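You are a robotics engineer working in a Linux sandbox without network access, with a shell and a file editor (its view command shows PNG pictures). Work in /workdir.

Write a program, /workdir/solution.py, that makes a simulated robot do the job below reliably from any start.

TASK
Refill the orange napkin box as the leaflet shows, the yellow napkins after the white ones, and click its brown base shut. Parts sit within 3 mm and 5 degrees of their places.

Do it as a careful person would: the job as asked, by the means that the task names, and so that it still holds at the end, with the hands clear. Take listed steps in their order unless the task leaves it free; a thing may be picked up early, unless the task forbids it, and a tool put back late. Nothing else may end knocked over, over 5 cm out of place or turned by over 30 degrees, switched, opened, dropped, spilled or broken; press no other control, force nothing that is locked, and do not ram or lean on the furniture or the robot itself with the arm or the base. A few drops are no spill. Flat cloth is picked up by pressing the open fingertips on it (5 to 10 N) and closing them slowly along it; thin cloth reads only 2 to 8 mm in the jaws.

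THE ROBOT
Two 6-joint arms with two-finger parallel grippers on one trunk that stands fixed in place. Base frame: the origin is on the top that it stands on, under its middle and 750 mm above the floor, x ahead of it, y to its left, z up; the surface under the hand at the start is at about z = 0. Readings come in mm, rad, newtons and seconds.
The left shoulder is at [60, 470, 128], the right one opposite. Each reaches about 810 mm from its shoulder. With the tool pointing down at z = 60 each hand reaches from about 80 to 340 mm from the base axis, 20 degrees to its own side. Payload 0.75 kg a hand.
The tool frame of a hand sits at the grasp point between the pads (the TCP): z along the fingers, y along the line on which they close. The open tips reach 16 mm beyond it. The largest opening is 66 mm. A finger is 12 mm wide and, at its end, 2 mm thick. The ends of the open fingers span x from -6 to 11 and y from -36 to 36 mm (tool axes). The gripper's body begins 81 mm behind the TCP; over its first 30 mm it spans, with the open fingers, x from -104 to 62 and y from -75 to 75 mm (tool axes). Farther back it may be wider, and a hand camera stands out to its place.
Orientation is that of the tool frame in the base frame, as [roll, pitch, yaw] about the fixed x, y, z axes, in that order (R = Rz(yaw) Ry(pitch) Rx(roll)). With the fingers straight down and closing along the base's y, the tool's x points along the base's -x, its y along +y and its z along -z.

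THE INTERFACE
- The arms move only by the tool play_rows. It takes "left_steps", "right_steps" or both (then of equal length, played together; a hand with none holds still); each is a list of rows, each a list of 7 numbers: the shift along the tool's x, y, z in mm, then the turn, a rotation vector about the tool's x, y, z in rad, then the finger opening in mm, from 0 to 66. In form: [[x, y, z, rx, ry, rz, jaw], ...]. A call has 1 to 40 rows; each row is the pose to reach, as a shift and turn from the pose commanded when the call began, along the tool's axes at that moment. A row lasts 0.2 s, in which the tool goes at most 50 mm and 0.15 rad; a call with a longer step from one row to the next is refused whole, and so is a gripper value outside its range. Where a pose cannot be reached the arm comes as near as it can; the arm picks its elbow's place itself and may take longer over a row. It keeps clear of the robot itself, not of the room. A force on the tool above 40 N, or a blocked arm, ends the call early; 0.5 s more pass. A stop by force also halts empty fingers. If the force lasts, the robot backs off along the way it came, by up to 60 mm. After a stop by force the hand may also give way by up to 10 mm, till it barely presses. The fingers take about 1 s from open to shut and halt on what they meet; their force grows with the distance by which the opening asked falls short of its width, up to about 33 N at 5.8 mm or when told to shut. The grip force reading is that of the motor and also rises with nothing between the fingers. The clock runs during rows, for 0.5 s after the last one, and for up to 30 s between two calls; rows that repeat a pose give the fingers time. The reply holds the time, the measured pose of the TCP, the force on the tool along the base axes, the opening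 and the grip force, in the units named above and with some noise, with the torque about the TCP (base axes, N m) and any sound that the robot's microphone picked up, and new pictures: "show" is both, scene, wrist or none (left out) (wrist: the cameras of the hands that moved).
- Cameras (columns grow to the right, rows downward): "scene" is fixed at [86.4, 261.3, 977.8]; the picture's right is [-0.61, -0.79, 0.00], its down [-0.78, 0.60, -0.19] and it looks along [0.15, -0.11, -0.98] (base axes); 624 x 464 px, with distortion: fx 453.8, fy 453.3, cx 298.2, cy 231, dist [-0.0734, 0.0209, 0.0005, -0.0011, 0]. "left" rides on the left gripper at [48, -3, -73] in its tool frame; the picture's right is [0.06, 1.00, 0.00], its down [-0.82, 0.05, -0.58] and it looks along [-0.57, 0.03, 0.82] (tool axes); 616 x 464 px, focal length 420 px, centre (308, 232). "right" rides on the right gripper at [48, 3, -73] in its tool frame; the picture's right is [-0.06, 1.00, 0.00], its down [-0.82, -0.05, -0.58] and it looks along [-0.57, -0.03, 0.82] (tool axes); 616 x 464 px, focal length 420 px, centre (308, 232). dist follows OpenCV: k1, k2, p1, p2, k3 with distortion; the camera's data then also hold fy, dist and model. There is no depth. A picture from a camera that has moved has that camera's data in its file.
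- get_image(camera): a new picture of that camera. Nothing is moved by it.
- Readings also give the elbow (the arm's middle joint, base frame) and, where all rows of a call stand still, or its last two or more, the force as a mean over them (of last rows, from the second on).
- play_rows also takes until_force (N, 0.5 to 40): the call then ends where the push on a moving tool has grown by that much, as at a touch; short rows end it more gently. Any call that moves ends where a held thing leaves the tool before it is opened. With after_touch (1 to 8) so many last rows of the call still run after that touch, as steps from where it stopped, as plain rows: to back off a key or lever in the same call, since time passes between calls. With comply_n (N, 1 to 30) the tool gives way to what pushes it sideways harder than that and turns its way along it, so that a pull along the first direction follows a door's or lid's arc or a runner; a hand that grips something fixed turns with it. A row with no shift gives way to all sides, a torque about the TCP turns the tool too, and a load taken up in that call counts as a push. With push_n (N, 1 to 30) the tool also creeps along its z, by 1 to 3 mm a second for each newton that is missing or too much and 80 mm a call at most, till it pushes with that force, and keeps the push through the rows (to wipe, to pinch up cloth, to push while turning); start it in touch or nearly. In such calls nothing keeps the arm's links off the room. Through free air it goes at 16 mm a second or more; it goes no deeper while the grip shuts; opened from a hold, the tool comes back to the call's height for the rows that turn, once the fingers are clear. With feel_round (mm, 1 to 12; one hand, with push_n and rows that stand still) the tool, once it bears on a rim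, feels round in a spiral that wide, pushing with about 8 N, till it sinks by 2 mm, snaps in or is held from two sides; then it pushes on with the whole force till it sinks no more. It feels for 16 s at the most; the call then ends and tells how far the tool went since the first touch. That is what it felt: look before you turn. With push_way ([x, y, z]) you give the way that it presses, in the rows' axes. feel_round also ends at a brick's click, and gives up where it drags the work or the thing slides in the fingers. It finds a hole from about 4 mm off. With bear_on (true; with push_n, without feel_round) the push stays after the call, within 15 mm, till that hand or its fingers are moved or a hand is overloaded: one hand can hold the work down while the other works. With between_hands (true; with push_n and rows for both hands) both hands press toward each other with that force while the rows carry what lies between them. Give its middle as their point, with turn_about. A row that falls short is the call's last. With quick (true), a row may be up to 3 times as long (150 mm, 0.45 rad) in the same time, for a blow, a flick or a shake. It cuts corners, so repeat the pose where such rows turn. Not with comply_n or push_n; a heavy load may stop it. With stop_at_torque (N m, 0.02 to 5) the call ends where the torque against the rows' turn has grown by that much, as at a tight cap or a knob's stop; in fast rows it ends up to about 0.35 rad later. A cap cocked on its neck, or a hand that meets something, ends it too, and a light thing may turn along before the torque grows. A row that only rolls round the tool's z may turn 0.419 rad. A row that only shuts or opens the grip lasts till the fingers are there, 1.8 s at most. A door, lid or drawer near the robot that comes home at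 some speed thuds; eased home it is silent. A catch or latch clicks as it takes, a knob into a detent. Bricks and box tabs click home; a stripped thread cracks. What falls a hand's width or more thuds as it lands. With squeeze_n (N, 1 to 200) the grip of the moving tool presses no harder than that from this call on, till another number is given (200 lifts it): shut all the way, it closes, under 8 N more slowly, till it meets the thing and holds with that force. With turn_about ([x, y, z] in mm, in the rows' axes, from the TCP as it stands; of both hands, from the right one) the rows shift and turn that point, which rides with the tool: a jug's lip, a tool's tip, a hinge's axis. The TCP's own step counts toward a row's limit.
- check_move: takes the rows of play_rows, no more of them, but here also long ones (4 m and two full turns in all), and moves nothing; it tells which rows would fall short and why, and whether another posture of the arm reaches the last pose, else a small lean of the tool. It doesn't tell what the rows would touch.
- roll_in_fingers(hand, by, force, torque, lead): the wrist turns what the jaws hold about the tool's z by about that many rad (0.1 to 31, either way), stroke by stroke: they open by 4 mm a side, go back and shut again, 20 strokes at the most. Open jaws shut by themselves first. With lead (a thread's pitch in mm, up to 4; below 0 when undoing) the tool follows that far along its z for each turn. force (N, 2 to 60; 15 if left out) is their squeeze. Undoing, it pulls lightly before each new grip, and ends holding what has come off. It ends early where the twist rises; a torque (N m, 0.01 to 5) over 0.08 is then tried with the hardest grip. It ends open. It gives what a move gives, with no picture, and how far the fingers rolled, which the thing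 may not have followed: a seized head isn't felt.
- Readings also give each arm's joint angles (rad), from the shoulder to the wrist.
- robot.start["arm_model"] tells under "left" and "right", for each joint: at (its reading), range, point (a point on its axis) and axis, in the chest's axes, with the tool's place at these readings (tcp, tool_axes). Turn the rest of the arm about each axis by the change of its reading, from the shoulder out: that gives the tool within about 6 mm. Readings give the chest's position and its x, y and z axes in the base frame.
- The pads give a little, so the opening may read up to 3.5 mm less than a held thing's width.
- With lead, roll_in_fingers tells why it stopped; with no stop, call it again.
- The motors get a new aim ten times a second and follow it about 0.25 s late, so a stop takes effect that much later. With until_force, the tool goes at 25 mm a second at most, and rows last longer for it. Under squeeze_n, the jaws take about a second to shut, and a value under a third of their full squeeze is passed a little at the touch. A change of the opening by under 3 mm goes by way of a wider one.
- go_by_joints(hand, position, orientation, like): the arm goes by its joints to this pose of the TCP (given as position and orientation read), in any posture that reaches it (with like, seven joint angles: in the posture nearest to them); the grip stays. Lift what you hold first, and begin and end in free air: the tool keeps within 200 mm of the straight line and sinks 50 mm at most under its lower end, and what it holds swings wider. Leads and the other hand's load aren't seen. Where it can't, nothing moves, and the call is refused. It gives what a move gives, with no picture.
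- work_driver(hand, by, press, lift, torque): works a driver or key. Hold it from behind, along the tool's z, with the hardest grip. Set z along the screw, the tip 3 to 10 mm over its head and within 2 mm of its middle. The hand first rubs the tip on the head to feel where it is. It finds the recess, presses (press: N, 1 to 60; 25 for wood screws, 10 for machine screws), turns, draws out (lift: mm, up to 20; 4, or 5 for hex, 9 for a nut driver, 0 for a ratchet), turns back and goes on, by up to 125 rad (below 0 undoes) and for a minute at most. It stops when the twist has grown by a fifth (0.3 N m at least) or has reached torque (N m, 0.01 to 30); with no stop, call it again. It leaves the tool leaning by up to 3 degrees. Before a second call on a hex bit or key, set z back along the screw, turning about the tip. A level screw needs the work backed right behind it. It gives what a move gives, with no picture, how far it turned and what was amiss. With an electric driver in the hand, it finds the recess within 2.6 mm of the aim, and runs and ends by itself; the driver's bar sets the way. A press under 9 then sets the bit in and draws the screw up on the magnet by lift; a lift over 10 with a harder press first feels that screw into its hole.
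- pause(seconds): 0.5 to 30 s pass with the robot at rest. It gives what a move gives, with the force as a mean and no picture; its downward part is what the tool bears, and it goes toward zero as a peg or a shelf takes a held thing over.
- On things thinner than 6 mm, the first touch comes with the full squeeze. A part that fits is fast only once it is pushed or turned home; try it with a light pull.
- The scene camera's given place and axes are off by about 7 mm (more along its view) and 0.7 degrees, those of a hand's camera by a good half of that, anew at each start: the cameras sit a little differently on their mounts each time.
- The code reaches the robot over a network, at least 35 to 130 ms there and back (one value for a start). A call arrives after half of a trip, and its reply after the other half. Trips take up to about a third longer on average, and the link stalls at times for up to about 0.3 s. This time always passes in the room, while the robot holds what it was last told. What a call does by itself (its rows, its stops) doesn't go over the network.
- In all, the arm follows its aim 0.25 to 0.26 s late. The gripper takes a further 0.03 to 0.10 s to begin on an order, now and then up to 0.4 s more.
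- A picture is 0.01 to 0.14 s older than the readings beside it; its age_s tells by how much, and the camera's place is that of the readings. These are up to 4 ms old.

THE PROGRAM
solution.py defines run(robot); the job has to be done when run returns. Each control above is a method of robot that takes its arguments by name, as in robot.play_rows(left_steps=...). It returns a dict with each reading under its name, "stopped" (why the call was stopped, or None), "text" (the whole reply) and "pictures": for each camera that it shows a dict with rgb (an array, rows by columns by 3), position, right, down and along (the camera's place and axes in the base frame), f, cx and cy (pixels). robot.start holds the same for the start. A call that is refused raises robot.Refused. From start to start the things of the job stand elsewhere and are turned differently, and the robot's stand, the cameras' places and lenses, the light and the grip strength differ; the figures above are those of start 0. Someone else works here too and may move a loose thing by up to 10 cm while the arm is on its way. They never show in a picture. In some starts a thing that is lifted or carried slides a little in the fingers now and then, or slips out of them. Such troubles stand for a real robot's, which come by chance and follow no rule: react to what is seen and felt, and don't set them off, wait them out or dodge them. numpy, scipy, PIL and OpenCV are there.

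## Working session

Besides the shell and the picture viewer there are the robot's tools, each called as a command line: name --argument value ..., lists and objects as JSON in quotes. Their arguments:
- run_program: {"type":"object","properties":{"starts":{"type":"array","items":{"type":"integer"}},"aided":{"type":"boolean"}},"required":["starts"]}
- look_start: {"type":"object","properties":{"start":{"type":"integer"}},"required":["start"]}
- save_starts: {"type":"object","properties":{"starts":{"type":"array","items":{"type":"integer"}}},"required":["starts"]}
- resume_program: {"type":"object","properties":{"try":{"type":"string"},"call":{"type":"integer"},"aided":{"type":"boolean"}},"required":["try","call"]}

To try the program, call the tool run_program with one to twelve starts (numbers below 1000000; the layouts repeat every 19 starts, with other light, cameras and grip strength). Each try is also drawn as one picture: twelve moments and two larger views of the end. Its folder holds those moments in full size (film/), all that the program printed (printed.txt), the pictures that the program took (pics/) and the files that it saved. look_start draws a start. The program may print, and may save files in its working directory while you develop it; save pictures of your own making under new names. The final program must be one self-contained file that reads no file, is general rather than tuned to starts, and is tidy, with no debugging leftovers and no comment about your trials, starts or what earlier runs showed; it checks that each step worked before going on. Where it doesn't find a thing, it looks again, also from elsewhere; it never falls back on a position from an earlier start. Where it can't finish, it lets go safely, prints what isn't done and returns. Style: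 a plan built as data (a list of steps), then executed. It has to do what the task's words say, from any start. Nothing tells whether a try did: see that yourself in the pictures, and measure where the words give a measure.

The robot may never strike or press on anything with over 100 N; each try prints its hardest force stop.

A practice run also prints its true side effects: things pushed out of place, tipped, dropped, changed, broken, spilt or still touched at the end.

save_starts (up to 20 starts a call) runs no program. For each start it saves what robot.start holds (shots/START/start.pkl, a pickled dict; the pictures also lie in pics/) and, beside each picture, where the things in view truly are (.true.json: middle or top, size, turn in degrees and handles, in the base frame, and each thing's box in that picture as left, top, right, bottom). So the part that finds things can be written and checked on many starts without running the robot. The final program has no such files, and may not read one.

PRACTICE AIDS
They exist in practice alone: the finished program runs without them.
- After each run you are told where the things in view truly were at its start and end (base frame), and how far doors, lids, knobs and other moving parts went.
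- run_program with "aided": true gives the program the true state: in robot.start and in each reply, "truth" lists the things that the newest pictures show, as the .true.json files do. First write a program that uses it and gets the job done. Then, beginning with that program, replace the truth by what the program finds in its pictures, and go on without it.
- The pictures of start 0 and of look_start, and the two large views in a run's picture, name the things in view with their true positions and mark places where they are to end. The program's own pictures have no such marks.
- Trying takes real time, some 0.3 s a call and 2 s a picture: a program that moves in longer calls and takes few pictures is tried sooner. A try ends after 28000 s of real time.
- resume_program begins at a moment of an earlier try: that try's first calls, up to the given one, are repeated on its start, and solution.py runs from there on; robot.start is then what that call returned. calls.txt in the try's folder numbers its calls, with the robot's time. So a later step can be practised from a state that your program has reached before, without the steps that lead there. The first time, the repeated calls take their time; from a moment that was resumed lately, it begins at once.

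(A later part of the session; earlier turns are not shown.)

```bash
cd /workdir && grep "MEASURE\|dab\|rest\|hook\|width\|TEXT\|lifter\|base" runs/008_start0/dbg.txt | grep -v "truth white\|truth yel" | cut -c1-170; tail -32 runs/008_start0/dbg.txt | grep "watch\|moved left\|choose\|swing" | cut -c1-170
```

```text
[17] width 12.7
[28] rest [ 0.9  1.3 -0.9] [-0.5  0.3  0.1]
[32] MEASURE 0.98 1.0 66.0 [-1.5  2.  -0.1] [-0.1 -0.1  0.2] box moved [-0.   0.6 -0.4] [-0.3  0.3  0.1]
[38]   dab [ 1.5 -2.  -0. ] [-0.8, -1.5, 6.4]
[42] MEASURE 0.98 1.0 66.0 [-0.2  1.5 -0.2] [-0.1 -0.1  0.3] box moved [0.7 2.3 1.4] [-0.  0.  0.]
[45]   dab [ 0.2 -1.5 -0. ] [-2.3, -4.3, 3.6]
[49] MEASURE 1.0 0.99 64.65 [ 0.6  1.4 -0.2] [-0.1 -0.1  0.2] box moved [ 0.7  1.2 -0.1] [0.  0.1 0.1]
[59] width 12.8
[72] rest [0.6 1.  0.4] [-0.1  0.4 -0.5]
[76] MEASURE 0.99 1.0 72.0 [-2.2  1.3 -0.2] [-0.1 -0.   0.2] box moved [-0.1 -0.1 -0.3] [-0.3  0.2  0. ]
[82]   dab [ 2.2 -1.3 -0. ] [0.8, 0.9, 10.1]
[86] MEASURE 0.99 1.0 70.0 [ 0.2  0.8 -0.2] [-0.1 -0.1  0.1] box moved [ 0.9  2.2 -0.1] [-0.1  0.1  0.1]
[89]   dab [-0.2 -0.8 -0. ] [-2.1, -3.6, 7.7]
[93] MEASURE 0.99 1.0 70.0 [ 0.1  0.1 -0.2] [-0.  -0.1  0.1] box moved [1.5 2.3 0.3] [ 0.  -0.1  0. ]
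[103] width 12.6
[118] rest [0.3 1.6 0.1] [0.2 1.5 0. ]
[122] MEASURE 0.75 0.37 26.0 [-0.   0.3  0. ] [-0.   0.   3.4] box moved [-0.   0.1 -0.2] [-0.  0. -0.]
[128]   dab [ 0.  -0.3 -0. ] [0.7, -0.9, 7.3]
[132] MEASURE 1.0 1.0 76.0 [-2.7  1.9 -0.2] [-0.1  0.   0.1] box moved [2.  0.5 0.7] [-0.1  0.1 -0.1]
[135]   dab [ 2.7 -1.9 -0. ] [-2.6, -5.0, 0.5]
[139] MEASURE 1.0 0.98 74.26 [-0.   0.3 -0.2] [-0.1 -0.   0.1] box moved [0.2 0.7 0.1] [-0.  -0.  -0.1]
[146] lifter 0.62 93.27 [-32.5  21.7  -6.6] [-4.3  0.1  5.3]
[149] lifter 0.49 74.2 [-10.7   3.1   1. ] [ 3.3  0.1 -0.1]
[152] width 44.0
[167] rest [ 3.3 -1.6  2.7] [-0.2  0.4 -0.5]
[171] MEASURE 0.85 0.92 121.32 [ 0.9 -1.6  0.2] [ 0.   0.7 -0.4] box moved [-0.2  0.1 -0.3] [ 0.1  0.2 -0. ]
[171]    truth lifter plate rel [ 2. -1. 51.] yaw 0.0 tilt 0 box [309.0, -63.0, 30.0] -120.0
[178] base 0.8 157.61 [-13.7  -6.8  -7.3] [0.3 0.2 0.4]
[182] width 11.9
[197] hook [0.6 0.8 0.6] [ 0.1  0.2 -0.1]
[199] hook [ 0.6 -1.4 -1.1] [-0.1  0.9 -0.3]
[201] hook [ 0.2 -0.2 -0.7] [-0.2 -0.4  0.3]
[203] hook [-3.9 -0.6 -0.5] [-0.5  0.3  0.2]
[205] MEASURE 1.0 0.83 150.29 [0.4 0.1 8.6] [-0.3  9.   0.1] box moved [ 0.  -0.   0.1] [-0.  0. -0.]
[205]    truth lifter plate rel [ 2. -2. 51.] yaw 0.0 tilt 0 box [306.0, -67.0, 30.0] -120.0
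[205]    truth brown snap base rel [ 0. -1. 68.] yaw 0.0 tilt 9 box [306.0, -67.0, 30.0] -120.0
[208] MEASURE 0.08 0.17 29.58 [8.2 1.1 6.1] [-0.8 11.   3.4] box moved [ 0.3 -0.2 -8. ] [ 0.  -0.  -0.4]
[208]    truth lifter plate rel [ 3.  2. 51.] yaw 0.0 tilt 0 box [330.0, -22.0, 30.0] -117.0
[208]    truth brown snap base rel [  8.  13. 100.] yaw -2.0 tilt 43 box [330.0, -22.0, 30.0] -117.0
[193]   watch 1.0 57.0 [ 0.   0.1 -0.1] [-0. -0.  0.] | 0.52 89.8 [-0.1  0.5 -1. ] [ 0.5 -0.2 -0. ]
[195]   watch 1.0 56.0 [-0.   0.  -0.1] [-0.  0.  0.] | 0.52 89.14 [ 0.  -0.  -0.1] [ 0.2 -0.2 -0.1]
[196]   moved left [ 0.1 -0.4  0.9] [-0.1 -0.  -0.1]
[197]   watch 0.8 53.0 [ 0. -0. -0.] [-0.  0. -0.] | 0.51 88.51 [ 0.4 -0.5 -0.4] [ 0.1 -0.1  0. ]
[198]   moved left [-1.7 -0.5 -0.4] [ 0.1  0.  -0.2]
[199]   watch 1.0 50.0 [ 0.1 -0.1 -0. ] [-0.  -0.   0.1] | 0.56 95.7 [ 0.4  0.6 -0.6] [ 0.7 -0.4 -0. ]
[200]   moved left [-0.8  0.2 -0.3] [0.1 0.3 0.1]
[201]   watch 1.0 51.0 [ 0.1 -0.  -0. ] [-0.  -0.   0.1] | 0.6 103.46 [ 0.5 -0.3 -0.4] [-0.4  0.1  0.2]
[202]   moved left [-1.  -0.2 -0.5] [0.1 0.3 0.1]
[203]   watch 0.99 49.63 [-2.6 -3.9 -0.2] [ 0.  -0.1 -0. ] | 0.63 107.92 [-0.4 -0.1 -0.3] [ 0.4 -0.2  0.1]
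[206]   moved left [-0.9 -1.9  1.9] [-0.2 -0.4  0.1]
[207]   moved left [-0.8  0.4 -1. ] [-0.1  0.1 -0.3]
```

```bash
cd /workdir && ls && wc -l src/*.py && cat src/10_geometry.py src/20_vision.py
```

```text
dev
pics
runs
shots
solution.py
src
start0
v
   91 src/10_geometry.py
  258 src/20_vision.py
   44 src/30_things.py
  266 src/40_arm.py
  300 src/50_job.py
  959 total
"""Refill the orange napkin box: two white wads, the yellow wad, the lifter plate, then the snap base.

The left hand carries the parts. The right hand's camera watches them against the box, so every
placement is steered by what is seen and not by the arms' own readings. Lengths are in mm.
"""
import cv2
import numpy as np
from scipy.spatial.transform import Rotation

X, Y, Z = np.eye(3)
DEG = np.pi / 180


class Trouble(Exception):
    """A step did not work out."""


# ---------------------------------------------------------------- poses

def unit(v):
    v = np.asarray(v, float)
    return v / (np.linalg.norm(v, axis=-1, keepdims=True) + 1e-12)


def turn(vector):
    return cv2.Rodrigues(np.asarray(vector, float))[0]


def turn_of(R):
    return Rotation.from_matrix(R).as_rotvec()


def pose(R=None, p=(0, 0, 0)):
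    T = np.eye(4)
    T[:3, :3] = np.eye(3) if R is None else R
    T[:3, 3] = p
    return T


def shift(x=0.0, y=0.0, z=0.0):
    return pose(p=(x, y, z))


def spin(axis, angle):
    return pose(turn(axis * angle))


def inv(T):
    return pose(T[:3, :3].T, -T[:3, :3].T @ T[:3, 3])


def place(T, points):
    return np.asarray(points, float) @ T[:3, :3].T + T[:3, 3]


def gap(A, B):
    """Shift and rotation vector that take pose B to pose A."""
    return np.r_[A[:3, 3] - B[:3, 3], turn_of(A[:3, :3] @ B[:3, :3].T)]


def nudged(T, d):
    return pose(turn(d[3:]) @ T[:3, :3], T[:3, 3] + d[:3])


def axes(z, x):
    z = unit(z)
    x = unit(x - z * np.dot(x, z))
    return np.column_stack([x, np.cross(z, x), z])


def heading(angle):
    return np.array([np.cos(angle), np.sin(angle), 0.0])


def yaw_of(T):
    return np.arctan2(T[1, 0], T[0, 0])


def level(x, y, z, yaw):
    return pose(turn(Z * yaw), (x, y, z))


def tilt_of(T):
    return np.arccos(np.clip(T[2, 2], -1, 1))


def squared_to(T, yaw):
    """The pose of a square thing, turned by quarters so that its x axis is nearest to that yaw."""
    return T @ spin(Z, np.round((yaw - yaw_of(T)) / (np.pi / 2)) * np.pi / 2)


# ---------------------------------------------------------------- pictures

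def band(x, a, b, c, d):
    return np.clip(np.minimum((x - a) / (b - a), (d - x) / (d - c)), 0, 1)


# Soft colour classes over log(red / green), log(green / blue) and brightness.
TONES = {
    'orange': lambda a, b, v: band(a, .36, .48, 1.4, 1.7) * band(b, .1, .25, 3, 4),
    'brown': lambda a, b, v: band(a, .1, .18, .42, .5) * band(a - b, 0, .07, .3, .4),
    'yellow': lambda a, b, v: band(a, -.1, 0, .33, .45) * band(b - a, .25, .45, 3, 4),
    'white': lambda a, b, v: (band(a, -.2, -.1, .22, .38) * band(b, -.3, -.2, .35, .55)
                              * band(v, 60, 115, 300, 400)),
    'dark': lambda a, b, v: (band(a, -.25, -.15, .12, .22) * band(b, -.3, -.2, .15, .3)
                             * band(v, -9, -1, 90, 140)),
}


def sample(image, uv):
    uv = np.asarray(uv, np.float32)
    grid = uv.reshape(len(uv), -1, 2)
    out = cv2.remap(image, grid[..., 0], grid[..., 1], cv2.INTER_LINEAR, borderMode=cv2.BORDER_REPLICATE)
    return out.reshape(uv.shape[:-1] + image.shape[2:])


class View:
    """A picture with its camera. `grey` is the camera's colour cast, `mask` hides the own fingers."""

    def __init__(self, picture, grey=None):
        R = np.column_stack([picture['right'], picture['down'], picture['along']])
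        self.pose = pose(Rotation.from_matrix(R).as_matrix(), picture['position'])
        self.f = np.array([picture['f'], picture.get('fy', picture['f'])])
        self.centre = np.array([picture['cx'], picture['cy']])
        self.dist = np.asarray(picture.get('dist', np.zeros(5)), float)
        self.raw = picture['rgb']  #D
        self.rgb = cv2.GaussianBlur(picture['rgb'].astype(np.float32), (0, 0), .7)
        self.height, self.width = self.rgb.shape[:2]
        logs = np.log(self.rgb + 6)
        a, b = logs[..., 0] - logs[..., 1], logs[..., 1] - logs[..., 2]
        self.bright = self.rgb.max(2)
        if grey is None:
            plain = (np.abs(a) < .2) & (np.abs(b) < .3) & (self.bright > 45) & (self.bright < 200)
            grey = float(np.median(a[plain])), float(np.median(b[plain]))
        self.grey, self.a, self.b = grey, a - grey[0], b - grey[1]
        self.mask = np.zeros((self.height, self.width), bool)
        self.cache = {}

    @property
    def eye(self):
        return self.pose[:3, 3]

    def tone(self, name):
        if name not in self.cache:
            self.cache[name] = TONES[name](self.a, self.b, self.bright).astype(np.float32)
        return self.cache[name]

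    def project(self, points):
        c = place(inv(self.pose), points)
        x = c[..., :2] / np.maximum(c[..., 2:], 1)
        if self.dist.any():
            k1, k2, p1, p2, k3 = self.dist
            u, v, r = x[..., :1], x[..., 1:], np.minimum((x * x).sum(-1, keepdims=True), 2)
            x = x * (1 + r * (k1 + r * (k2 + r * k3))) + np.concatenate(
                [2 * p1 * u * v + p2 * (r + 2 * u * u), p1 * (r + 2 * v * v) + 2 * p2 * u * v], -1)
        return x * self.f + self.centre

    def on_plane(self, uv, z):
        K = np.array([[self.f[0], 0, self.centre[0]], [0, self.f[1], self.centre[1]], [0, 0, 1]])
        x = cv2.undistortPoints(np.asarray(uv, float).reshape(-1, 1, 2), K, self.dist).reshape(-1, 2)
        rays = np.c_[x, np.ones(len(x))] @ self.pose[:3, :3].T
        return self.eye + rays * ((z - self.eye[2]) / np.minimum(rays[:, 2:], -.05))

    def shows(self, uv):
        seen = (uv > 3).all(1) & (uv[:, 0] < self.width - 4) & (uv[:, 1] < self.height - 4)
        px = uv[seen].round().astype(int)
        seen[seen] = ~self.mask[px[:, 1], px[:, 0]]
        return seen

    def patches(self, tone, z, least):
        """Middles of the patches of a colour that cover at least `least` square mm at height z."""
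        mask = cv2.morphologyEx(((self.tone(tone) > .5) & ~self.mask).astype(np.uint8), cv2.MORPH_OPEN,
                                np.ones((3, 3)))
        _, _, stats, middles = cv2.connectedComponentsWithStats(mask)
        found = []
        for area, uv in zip(stats[1:, 4], middles[1:]):
            p = self.on_plane(uv, z)[0]
            if area * (np.linalg.norm(p - self.eye) / self.f[0]) ** 2 > least:
                found.append(p)
        return found

    def edge_maps(self, tone):
        """Half-size maps, for 16 edge directions, of outlines of that colour and of edges within it."""
        if (tone, 'edges') not in self.cache:
            gx, gy = cv2.Sobel(self.rgb, -1, 1, 0) / 4, cv2.Sobel(self.rgb, -1, 0, 1) / 4
            xx, xy, yy = (gx * gx).sum(2), (gx * gy).sum(2), (gy * gy).sum(2)
            full = np.sqrt(xx + yy) + 1e-3
            strength = full / (full + 4 + .08 * self.bright) * ~self.mask
            maps = []
            for angle in np.arange(16) * np.pi / 8:
                c, s = float(np.cos(angle)), float(np.sin(angle))
                share = (xx * c * c + 2 * xy * c * s + yy * s * s) / (full * full)
                inner, outer = (cv2.warpAffine(self.tone(tone), np.float32([[1, 0, d * c], [0, 1, d * s]]),
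                                               (self.width, self.height)) for d in (2.5, -2.5))
                edge = strength * share * share * share * inner
                maps.append([cv2.GaussianBlur(cv2.dilate(m, np.ones((5, 5))), (0, 0), 1.5)[::2, ::2]
                             for m in (edge * (1 - .85 * outer), edge)])
            self.cache[tone, 'edges'] = np.array(maps, np.float32)
        return self.cache[tone, 'edges']


# ---------------------------------------------------------------- shapes, and fitting them to pictures

OUTLINE, CREASE, SPOT = 0, 1, 2     # the thing's colour lies inside the edge, on both sides, outside


class Shape:
    """Points along a thing's edges (with the normals of the faces that meet there) and its solid blocks."""

    def __init__(self, tone):
        self.tone, self.rows, self.solids = tone, np.zeros((0, 14)), []

    def add(self, point, along, face1, face2, radius=0.0, kind=OUTLINE):
        self.rows = np.vstack([self.rows, np.r_[point, along, face1, face2, radius, kind]])

    def block(self, half, low, high, top=None, bottom=None, corner=None, kind=OUTLINE):
        """A square block; top, bottom and corner are the radii of those edges (None leaves them out)."""
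        span = np.linspace(3.5 - half, half - 3.5, int(half / 2))
        for quarter in range(4):
            out = heading(quarter * np.pi / 2)
            along = np.cross(Z, out)
            for radius, z, face in ((top, high, Z), (bottom, low, -Z)):
                for u in span if radius is not None else ():
                    self.add(out * half + along * u + Z * z - (out + face) * radius, along, out, face,
                             radius, kind)
            for z in np.arange(low + 3, high - 2, 4) if corner is not None else ():
                self.add((out + along) * (half - corner) + Z * z, Z, out, along, corner, kind)
        self.solids.append(((-half, -half, low), (half, half, high)))
        return self

    def circle(self, middle, radius, count, kind, side=1):
        for angle in np.arange(count) * 2 * np.pi / count:
            out = heading(angle)
            self.add(np.add(middle, out * radius), np.cross(Z, out), side * out, Z, 0, kind)
        return self


def behind(points, eye, solids, T, margin=0.0):
    """Which points are hidden from the eye by blocks that stand at pose T."""
    points = place(inv(T), points)
    ray = place(inv(T), eye) - points + 1e-9
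    hidden = np.zeros(len(points), bool)
    for low, high in solids:
        a, b = (np.subtract(low, margin) - points) / ray, (np.add(high, margin) - points) / ray
        hidden |= np.maximum(np.minimum(a, b).max(1), 0) < np.minimum(np.maximum(a, b).min(1), 1)
    return hidden


def visible_edges(view, shape, T, others=()):
    """The shape's edge points that show: their kinds, places, pixels and outward directions in the picture."""
    rows = shape.rows
    points, radius, kind = place(T, rows[:, :3]), rows[:, 12:13], rows[:, 13]
    along, face1, face2 = (rows[:, k:k + 3] @ T[:3, :3].T for k in (3, 6, 9))
    sight = unit(view.eye - points)
    front1, front2 = (face1 * sight).sum(1) > 0, (face2 * sight).sum(1) > 0
    rim = (front1 != front2)[:, None]
    out = unit(np.cross(along, sight))
    out *= np.sign((out * np.where(rim, face1 + face2, face1)).sum(1))[:, None]
    points = points + np.where(rim, out, unit(face1 + face2)) * radius
    keep = rim[:, 0] | ((kind != OUTLINE) & front2)
    keep &= ~behind(points + (face1 + face2) * (.3 + .45 * radius), view.eye, shape.solids, T)
    for solids, where in others:
        keep &= ~behind(points, view.eye, solids, where, .5)
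    uv = view.project(points)
    normal = unit((view.project(points + along) - uv)[:, ::-1] * [1, -1])
    normal *= np.sign(((view.project(points + out) - uv) * normal).sum(1))[:, None]
    keep &= view.shows(uv)
    return kind[keep], points[keep], uv[keep], normal[keep]


def nearest_edges(view, tone, kind, uv, normal, reach):
    """For each point, how many pixels outward the best matching edge lies, and how clear it is."""
    steps = np.arange(-reach - 3, reach + 4)
    line = uv[:, None] + steps[:, None] * normal[:, None]
    aside = normal[:, None, ::-1] * [1, -1]
    colour = (sample(view.rgb, line - aside) + sample(view.rgb, line + aside)) / 2
    slope = np.linalg.norm(colour[:, 2:] - colour[:, :-2], axis=2)
    before, here, after = slope[:, 1:-3], slope[:, 2:-2], slope[:, 3:-1]
    match = sample(view.tone(tone), line)
    inner, outer = match[:, :-6], match[:, 6:]
    match = np.choose(kind.astype(int)[:, None], [inner * (1 - .85 * outer), inner, outer * (1 - .85 * inner)])
    score = here / (here + 4 + .08 * colour[:, 3:-3].max(2)) * match * ((here >= before) & (here > after))
    steps = steps[3:-3]
    best = np.arange(len(uv)), (score * np.exp(-.6 * (steps / reach) ** 2)).argmax(1)
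    bend = np.minimum(before[best] - 2 * here[best] + after[best], -1e-6)
    return steps[best[1]] + np.clip(.5 * (before[best] - after[best]) / bend, -.5, .5), score[best]


class Fit:
    """A pose, the share of the shape's visible edges that the picture confirms, and how many those are."""

    def __init__(self, T, share=0.0, count=0.0, weight=None):
        self.T, self.share, self.count = T, share, count
        self.weight = np.zeros((6, 6)) if weight is None else weight

    @property
    def merit(self):
        return self.share * self.count / (self.count + 12)


def refine(view, shape, T, doubt, others=(), prior=None, reaches=(9, 6, 4, 3, 2, 2)):
    """Pull a pose onto the picture's edges; `doubt` (3 shifts, 3 turns) ties it to the prior pose."""
    prior, tie = T if prior is None else prior, np.diag(1 / np.square(doubt))
    for reach in reaches:
        kind, points, uv, normal = visible_edges(view, shape, T, others)
        if len(uv) < 10:
            return Fit(T)
        offset, score = nearest_edges(view, shape.tone, kind, uv, normal, reach)
        clear = np.clip((score - .15) / .35, 0, 1)
        G = np.stack([((view.project(points + a / 10) - uv) * normal).sum(1) * 10 for a in (X, Y, Z)], 1)
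        J, step, pull = np.hstack([G, np.cross(points - T[:3, 3], G)]), np.zeros(6), tie @ gap(prior, T)
        for width in np.array([1, .5, .3, .25]) * reach:
            weighted = J.T * (clear / (1 + ((offset - J @ step) / width) ** 2) ** 2)
            step = np.linalg.solve(weighted @ J + tie, weighted @ offset + pull)
        T = nudged(T, step)
    confirmed = clear * (np.abs(offset - J @ step) < 1)
    fit = Fit(T, confirmed.mean(), confirmed.sum(), weighted @ J)
    fit.dots = uv + normal * (J @ step)[:, None], confirmed  #D
    return fit


def slide(view, shape, guesses, pixels, others=()):
    """Slide each guessed outline over the picture; gives the poses where they match best, best first."""
    r = int(pixels / 2)
    maps = np.pad(view.edge_maps(shape.tone), ((0, 0), (0, 0), (r, r), (r, r)))
    found = []
    for T in guesses:
        kind, _, uv, normal = visible_edges(view, shape, T, others)
        if len(uv) < 20:
            continue
        sector = (np.round(np.arctan2(normal[:, 1], normal[:, 0]) * 8 / np.pi) + 8 * (kind == SPOT)) % 16
        votes = np.zeros((2 * r + 1, 2 * r + 1), np.float32)
        for (x, y), k, inner in zip((uv / 2).round().astype(int), sector.astype(int), kind == CREASE):
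            votes += maps[k, int(inner), y:y + 2 * r + 1, x:x + 2 * r + 1]
        y, x = np.unravel_index(votes.argmax(), votes.shape)
        c = place(inv(view.pose), T[:3, 3])
        aside = np.r_[2 * (np.array([x, y]) - r) / view.f * c[2], 0]
        found.append((votes[y, x] / (len(uv) + 15), pose(T[:3, :3], T[:3, 3] + view.pose[:3, :3] @ aside), T))
    return [(T, guess) for _, T, guess in sorted(found, key=lambda f: -f[0])]


def locate(view, shape, guesses, pixels, doubt, others=(), tries=4):
    fits = [refine(view, shape, T, doubt, others, guess)
            for T, guess in slide(view, shape, guesses, pixels, others)[:tries]]
    best = max(fits, key=lambda f: f.merit, default=Fit(guesses[0]))
    dbg_fit(view, shape, best)  #D
    return best
```

```bash
cd /workdir && cat src/30_things.py src/40_arm.py
```

```text
# ---------------------------------------------------------------- the things of the job

RIM, INSIDE, FLOOR = 60.0, 55.5, 2.5    # box: height, half its inner width, its floor's thickness
WAD_HALF, WAD_THICK = 52.5, 14.0
BOARD, PEDESTAL = 8.0, 38.0             # heights on which the lifter and the base's flange lie
FLANGE, SKIRT, SKIRT_DEPTH = 59.5, 55.0, 8.0
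RING, RING_TOP = 22.5, 14.3

BOX = Shape('orange').block(58, 0, RIM, top=.35, bottom=1.7, corner=3.1)
BOX_WALLS = [((-58, -58, 0), (-57, 58, RIM + 1)), ((57, -58, 0), (58, 58, RIM + 1)),
             ((-58, -58, 0), (58, -57, RIM + 1)), ((-58, 57, 0), (58, 58, RIM + 1))]
WADS = {tone: Shape(tone).block(WAD_HALF, 0, WAD_THICK, top=.7, bottom=.7, corner=.7)
        for tone in ('white', 'yellow')}
LIFTER = (Shape('dark').block(52, 0, 2, top=.3, bottom=.3)
          .circle(Z * RING_TOP, RING, 28, CREASE).circle(Z * RING_TOP, 19.7, 28, CREASE, -1))
BASE = Shape('brown').block(FLANGE, 0, 3.5, top=.7, bottom=.7).block(SKIRT, -SKIRT_DEPTH, 0, bottom=.4)
for foot in range(4):
    BASE.circle(heading((foot + .5) * np.pi / 2) * 62.3 + Z * 5, 8, 16, SPOT)

# The inner face of a fully open finger, in the tool's frame.
FINGER = np.array([[17.1, 53.4, -26], [9.4, 33, 16.5], [-.8, 33, 16.3], [-16.4, 37.2, -26]])


def finger_outlines(eye):
    shape = Shape('dark')
    for corners in (FINGER, FINGER * [1, -1, 1]):
        for a, b in zip(corners, corners[1:]):
            for point in a + np.linspace(.08, .92, int(np.linalg.norm(b - a) / 1.2))[:, None] * (b - a):
                sight = unit(eye - point)
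                out = unit(np.cross(b - a, sight))
                out *= np.sign(out @ (point - corners.mean(0)))
                shape.add(point, unit(b - a), unit(out + sight), unit(out - sight), kind=CREASE)
    return shape


def finger_mask(view):
    mask = np.zeros((view.height, view.width), np.uint8)
    for corners in (FINGER, FINGER * [1, -1, 1]):
        uv = view.project(corners)
        uv[[0, 3]] = uv[[1, 2]] + unit(uv[[0, 3]] - uv[[1, 2]]) * 900
        cv2.fillPoly(mask, [uv.round().astype(np.int32)], 1)
    return cv2.dilate(mask, np.ones((9, 9))) > 0


# ---------------------------------------------------------------- the arms

# Points on the outside of a hand, in the tool's frame: fingertips, rail, camera mounts and wrist.
HAND = np.array([[4, y, 16] for y in (-35, 35)]
                + [[x, y, z] for x in (-35, 0, 35) for y in (-75, 0, 75) for z in (-81, -111)]
                + [[x, y, z] for x in (-104, 62) for y in (-25, 25) for z in (-81, -135)]
                + [[x, y, z] for x in (-35, 35) for y in (-35, 35) for z in (-170, -225)], float)

RUN_UP = np.array([8, 16, 16, 10, 10, 10]) / 1000    # turns after which the joints slide evenly


class Chain:
    """An arm's six joints. `offsets` are the joints' reading errors, as far as they turn the tool."""

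    def __init__(self, start, hand):
        model = start['arm_model'][hand]
        chest = pose(np.transpose(start['chest axes']), start['chest position'])
        self.used = np.any(model['axis'], axis=1)
        self.zero = np.array(model['at'])[self.used]
        self.low, self.high = np.array(model['range'])[self.used].T
        self.axis = unit(np.array(model['axis'])[self.used] @ chest[:3, :3].T)
        self.point = place(chest, model['point'])[self.used]
        tip = chest @ pose(np.transpose(model['tool_axes']), model['tcp'])
        self.tip = pose(Rotation.from_matrix(tip[:3, :3]).as_matrix(), tip[:3, 3])
        self.offsets = np.zeros(6)

    def forward(self, q):
        """The tool's pose as it reads, and the joints' axes and places."""
        R, p, axis, point = np.eye(3), np.zeros(3), np.zeros((6, 3)), np.zeros((6, 3))
        for k, angle in enumerate(q - self.zero):
            axis[k], point[k] = R @ self.axis[k], R @ self.point[k] + p
            R = R @ turn(self.axis[k] * angle)
            p = point[k] - R @ self.point[k]
        return pose(R, p) @ self.tip, axis, point

    def tool(self, q, true=True):
        T, axis, point = self.forward(q)
        sweep = np.cross(axis, T[:3, 3] - point)
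        if true:
            turned, axis, _ = self.forward(q + self.offsets)
            T[:3, :3] = turned[:3, :3]
        return T, np.hstack([sweep, axis]).T

    def solve(self, T, q, true=True, limited=True):
        """Joint angles near q that give the pose, and by how many mm they miss it."""
        scale, slack = np.repeat([1.0, 200.0], 3), np.repeat([-.03, -.03 if limited else 9], 3)
        for _ in range(30):
            reached, J = self.tool(q, true)
            miss = gap(T, reached) * scale
            if np.linalg.norm(miss) < .05:
                break
            J = J * scale[:, None]
            step = np.linalg.solve(J.T @ J + 16 * np.eye(6), J.T @ miss)
            q = np.clip(q + step / max(1, np.abs(step).max() / .5), self.low - slack, self.high + slack)
        return q, np.linalg.norm(miss)

    def postures(self, T):
        """The two postures for a pose: the wrist bent one way and the other."""
        wrist = T[:3, 3] - 200 * T[:3, 2] - self.point[1]
        q = np.array([np.arctan2(wrist[1], wrist[0]) * np.sign(self.axis[0, 2]), 0, 1.5, 0, .8, 0])
        q[5] = turn_of(self.forward(q)[0][:3, :3].T @ T[:3, :3])[2] * np.sign(self.axis[5] @ self.tip[:3, 2])
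        q = self.solve(T, q, limited=False)[0]
        both = q, q * [1, 1, 1, 1, -1, 1] + np.array([0, 0, 0, 1, 0, 1]) * np.pi
        return [self.solve(T, np.clip((q + np.pi) % (2 * np.pi) - np.pi, self.low, self.high))[0] for q in both]

    def levers(self, q):
        """The lever of the hand's weight about each joint, in units of 100 mm."""
        T, axis, point = self.forward(q)
        return np.cross(axis, place(T, (-10, 0, -100)) - point)[:, 2] / 100


class Drag:
    """How far each joint's command must lead it: sag under the hand's weight, and friction. Learnt on the way."""

    def __init__(self, chain):
        self.chain = chain
        self.terms = np.array([[0, 0, 3, 0], [8, 6.5, 5, 2.6], [-7, 0, 2, 1.2],
                               [0, 7, 1.5, 2], [0, 10, 3, 0], [0, 0, 2.5, 0]]) / 1000
        self.doubt = np.array([np.diag(np.square(np.array(d) / 1000)) for d in (
            [1, 0, 1, 0], [4, 1.5, 3, .7], [4, 1, 2, .5], [2, 3, 1, 1], [2, 3, 1, 1], [2, 0, 1, 0])])

    def factors(self, q, way):
        lever = self.chain.levers(q)
        return np.column_stack([np.ones(6), lever, way, way * np.abs(lever)])

    def lead(self, q, way=np.zeros(6)):
        return (self.terms * self.factors(q, way)).sum(1)

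    def learn(self, q, lead, way):
        for k in np.flatnonzero(way):
            P, H = self.doubt[k], self.factors(q, way)[k]
            P[0, 0] += 1e-6
            gain = P @ H / (H @ P @ H + 1.5e-6)
            self.terms[k] += gain * (lead[k] - H @ self.terms[k])
            P -= np.outer(gain, H @ P)


class Arm:
    """One arm with its hand and camera. It drives each joint past its friction to make it arrive."""

    def __init__(self, robot, hand):
        self.robot, self.hand, self.chain = robot, hand, Chain(robot.start, hand)
        self.jaw = 66.0
        self.offset_doubt = np.diag(np.square(np.array([1, 1, 1, 3, 2, 3]) * DEG))
        self.drag = Drag(self.chain)
        self.take(robot.start)
        self.command = self.reading
        self.fit_camera(robot.start['pictures'][hand])

    def take(self, reply):
        self.reply = reply
        self.reading = pose(Rotation.from_euler('xyz', reply[self.hand + '_orientation']).as_matrix(),
                            reply[self.hand + '_position'])
        joints = np.array(reply[self.hand + '_joint angles'])[self.chain.used]
        self.q = self.chain.solve(self.reading, joints, true=False)[0]
        self.width = reply[self.hand + '_grip_width']

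    @property
    def tool(self):
        return self.chain.tool(self.q)[0]

    def fit_camera(self, picture):
        """Find where the camera sits on the hand from the outline of the open fingers."""
        view = View(picture)
        view.pose = inv(self.reading) @ view.pose
        fit = locate(view, finger_outlines(view.eye), [shift(z=z) for z in range(-6, 7, 3)], 36,
                     [5, 5, 5, .003, .003, .003], tries=5)
        dbg(self.hand, 'fingers', fit.share, d6(gap(fit.T, np.eye(4))))  #D
        view.pose = self.mount = inv(fit.T) @ view.pose if fit.share > .3 else view.pose
        self.grey, self.mask = view.grey, finger_mask(view)

    def view(self):
        view = View(self.robot.get_image(camera=self.hand)['pictures'][self.hand], self.grey)
        view.pose, view.mask = self.tool @ self.mount, self.mask
        return view

    def learn_turn(self, seen, true, doubt):
        """A thing was seen at one pose and truly stands turned like the other: correct the joint offsets."""
        in_tool, J = inv(self.tool) @ seen, self.chain.tool(self.q)[1][3:]
        P = self.offset_doubt + np.eye(6) * (.2 * DEG) ** 2
        gain = P @ J.T @ np.linalg.inv(J @ P @ J.T + np.diag(np.square(doubt)))
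        self.chain.offsets = self.chain.offsets + gain @ gap(true, seen)[3:]
        self.offset_doubt = P - gain @ J @ P
        return self.tool @ in_tool

    def play(self, poses, jaws, **options):
        """Send commanded poses as rows."""
        for first in range(0, len(poses), 40):
            steps = [inv(self.command) @ T for T in poses[first:first + 40]]
            rows = [np.r_[S[:3, 3], turn_of(S[:3, :3]), jaw].tolist() for S, jaw in zip(steps, jaws[first:])]
            self.take(self.robot.play_rows(**{self.hand + '_steps': rows}, **options))
            self.command, self.jaw = self.command @ steps[-1], rows[-1][6]
            if self.reply['stopped']:
                self.command = self.reading
                self.drag.doubt[:, 0, 0] += 1e-4
                return self.reply['stopped']
        return None

    def follow(self, path, jaw=None, pace=1.0, free=True, **options):
        """Run along a list of joint angles, then leave the motors at the middle of their friction."""
        knots = np.array([self.q] + list(path))
        tips = [self.chain.forward(q)[0] for q in knots]
        spans = [gap(B, A) for A, B in zip(tips, tips[1:])]
        cost = np.cumsum([0] + [max(np.linalg.norm(d[:3]) / 26, np.linalg.norm(d[3:]) / .08,
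                                    np.abs(dq).max() / .15, .8) for d, dq in zip(spans, np.diff(knots, axis=0))])
        rows = cost[-1] / pace
        ramp = min(3.0, max(rows, 1.0))
        times = np.linspace(0, 1, int(np.ceil(rows + ramp)) * 2 + 1)[1::2]
        speed = np.minimum(np.minimum(times, 1 - times) * len(times) / ramp, 1)
        joints = np.array([np.interp(np.cumsum(speed) / speed.sum() * cost[-1], cost, k) for k in knots.T]).T
        ways, way, turned, run = [], np.zeros(6), self.q, self.q
        for q in joints:
            moved = np.abs(q - turned) > .0008
            run = np.where(moved & (np.sign(q - turned) != way), turned, run)
            way, turned = np.where(moved, np.sign(q - turned), way), np.where(moved, q, turned)
            ways.append(way)
        sent = [q + self.drag.lead(q, way) for q, way in zip(joints, ways[1:] + ways[-1:])]
        poses = []
        for q in sent + sent[-1:] * 2 + [joints[-1] + self.drag.lead(joints[-1])]:
            poses += between(poses[-1] if poses else self.command, self.chain.forward(q)[0], 48, .14)
        jaws = np.interp(range(1, len(poses) + 1), [0, len(sent)], [self.jaw, self.jaw if jaw is None else jaw])
        stopped = self.play(poses, jaws, **options)
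        if stopped and 'until_force' not in options:
            raise Trouble(f'the {self.hand} arm was stopped: {stopped}')
        if free and not stopped:
            self.drag.learn(self.q, sent[-1] - self.q, way * (np.abs(joints[-1] - run) > .7 * RUN_UP))
        return stopped

    def line(self, *targets):
        """Joint angles along straight lines through these poses."""
        path, q, at = [], self.q, self.tool
        for target in targets:
            for T in between(at, target, 15, .06):
                q, miss = self.chain.solve(T, q)
                if miss > 6:
                    raise Trouble(f'the {self.hand} arm cannot reach {T[:3, 3].round()}')
                path.append(q)
            at = target
        return path

    def move(self, *targets, **options):
        stopped = self.follow(self.line(*targets), **options)
        dbg('  moved', self.hand, d6(gap(self.tool, targets[-1])))  #D
        return stopped

    def settle(self, T, **options):
        """Arrive at a pose in free air as exactly as the joints allow: each takes a short run-up from above."""
        path = self.line(T)
        down = np.linalg.lstsq(self.chain.tool(path[-1])[1], [0, 0, -1, 0, 0, 0], rcond=1e-5)[0]
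        run_up = RUN_UP * np.where(down < -2e-4, -1, 1)
        self.follow(path[:-2] + [path[-1] - run_up, path[-1] - run_up, path[-1]], **options)
        dbg('  settled', self.hand, d6(gap(self.tool, T)))  #D

    def swing(self, q, splits=2):
        """Go to a posture by the joints, in free air. The wrist passes its straight posture by rows."""
        if q[4] * self.q[4] < 0:
            straight = self.q + (q - self.q) * self.q[4] / (self.q[4] - q[4])
            bend = np.eye(6)[4] * np.sign(q[4]) * .3
            self.swing(straight - bend)
            self.follow([straight + k * bend for k in (-.5, 0, .5, 1)], free=False)
            dbg('  crossed', (straight + bend) / DEG, self.q / DEG)  #D
        sent, like = q + self.drag.lead(q, np.sign(q - self.q) * (np.abs(q - self.q) > .01)), np.zeros(7)
        T, like[self.chain.used] = self.chain.forward(sent)[0], sent
        try:
            self.take(self.robot.go_by_joints(
                hand=self.hand, position=T[:3, 3].tolist(), like=like.tolist(),
                orientation=Rotation.from_matrix(T[:3, :3]).as_euler('xyz').tolist()))
        except self.robot.Refused as refusal:
            dbg('  refused', refusal)  #D
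            if not splits:
                raise Trouble(f'the {self.hand} arm finds no way: {refusal}')
            self.swing((self.q + q) / 2, splits - 1)
            return self.swing(q, splits - 1)
        self.command = T
        dbg('  swing', self.hand, (self.q / DEG).round(), (self.q - q) * 1000, self.reply['time_s'])  #D
        if self.reply['stopped']:
            self.command = self.reading
            raise Trouble(f'the {self.hand} arm was stopped: {self.reply["stopped"]}')

    def travel(self, T, q, height, load=np.zeros((0, 3))):
        """Go to pose T in a posture near q, with hand and load above that height on the way."""
        body = np.vstack([HAND, load])
        ends = self.tool, T
        for extra in (0, 25, 50, 80, 120):
            start, end = (shift(z=max(0, height + extra - place(E, body)[:, 2].min())) @ E for E in ends)
            first, last = self.chain.solve(start, self.q)[0], self.chain.solve(end, q)[0]
            lowest = min(place(self.chain.tool(k)[0], body)[:, 2].min() for k in np.linspace(first, last, 12))
            if lowest > height - 8:
                break
        if start[2, 3] > ends[0][2, 3] + 3:
            self.follow(np.linspace(self.q, first, 4)[1:])
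        self.swing(last)
        self.settle(T)

    def grip(self, jaw, **options):
        self.play([self.command] * 2, [jaw] * 2, **options)
        return self.width


def between(A, B, step, angle):
    """Evenly spaced poses from A (left out) to B."""
    d = gap(B, A)
    count = int(max(np.linalg.norm(d[:3]) / step, np.linalg.norm(d[3:]) / angle)) + 1
    return [nudged(A, d * k / count) for k in range(1, count + 1)]
```

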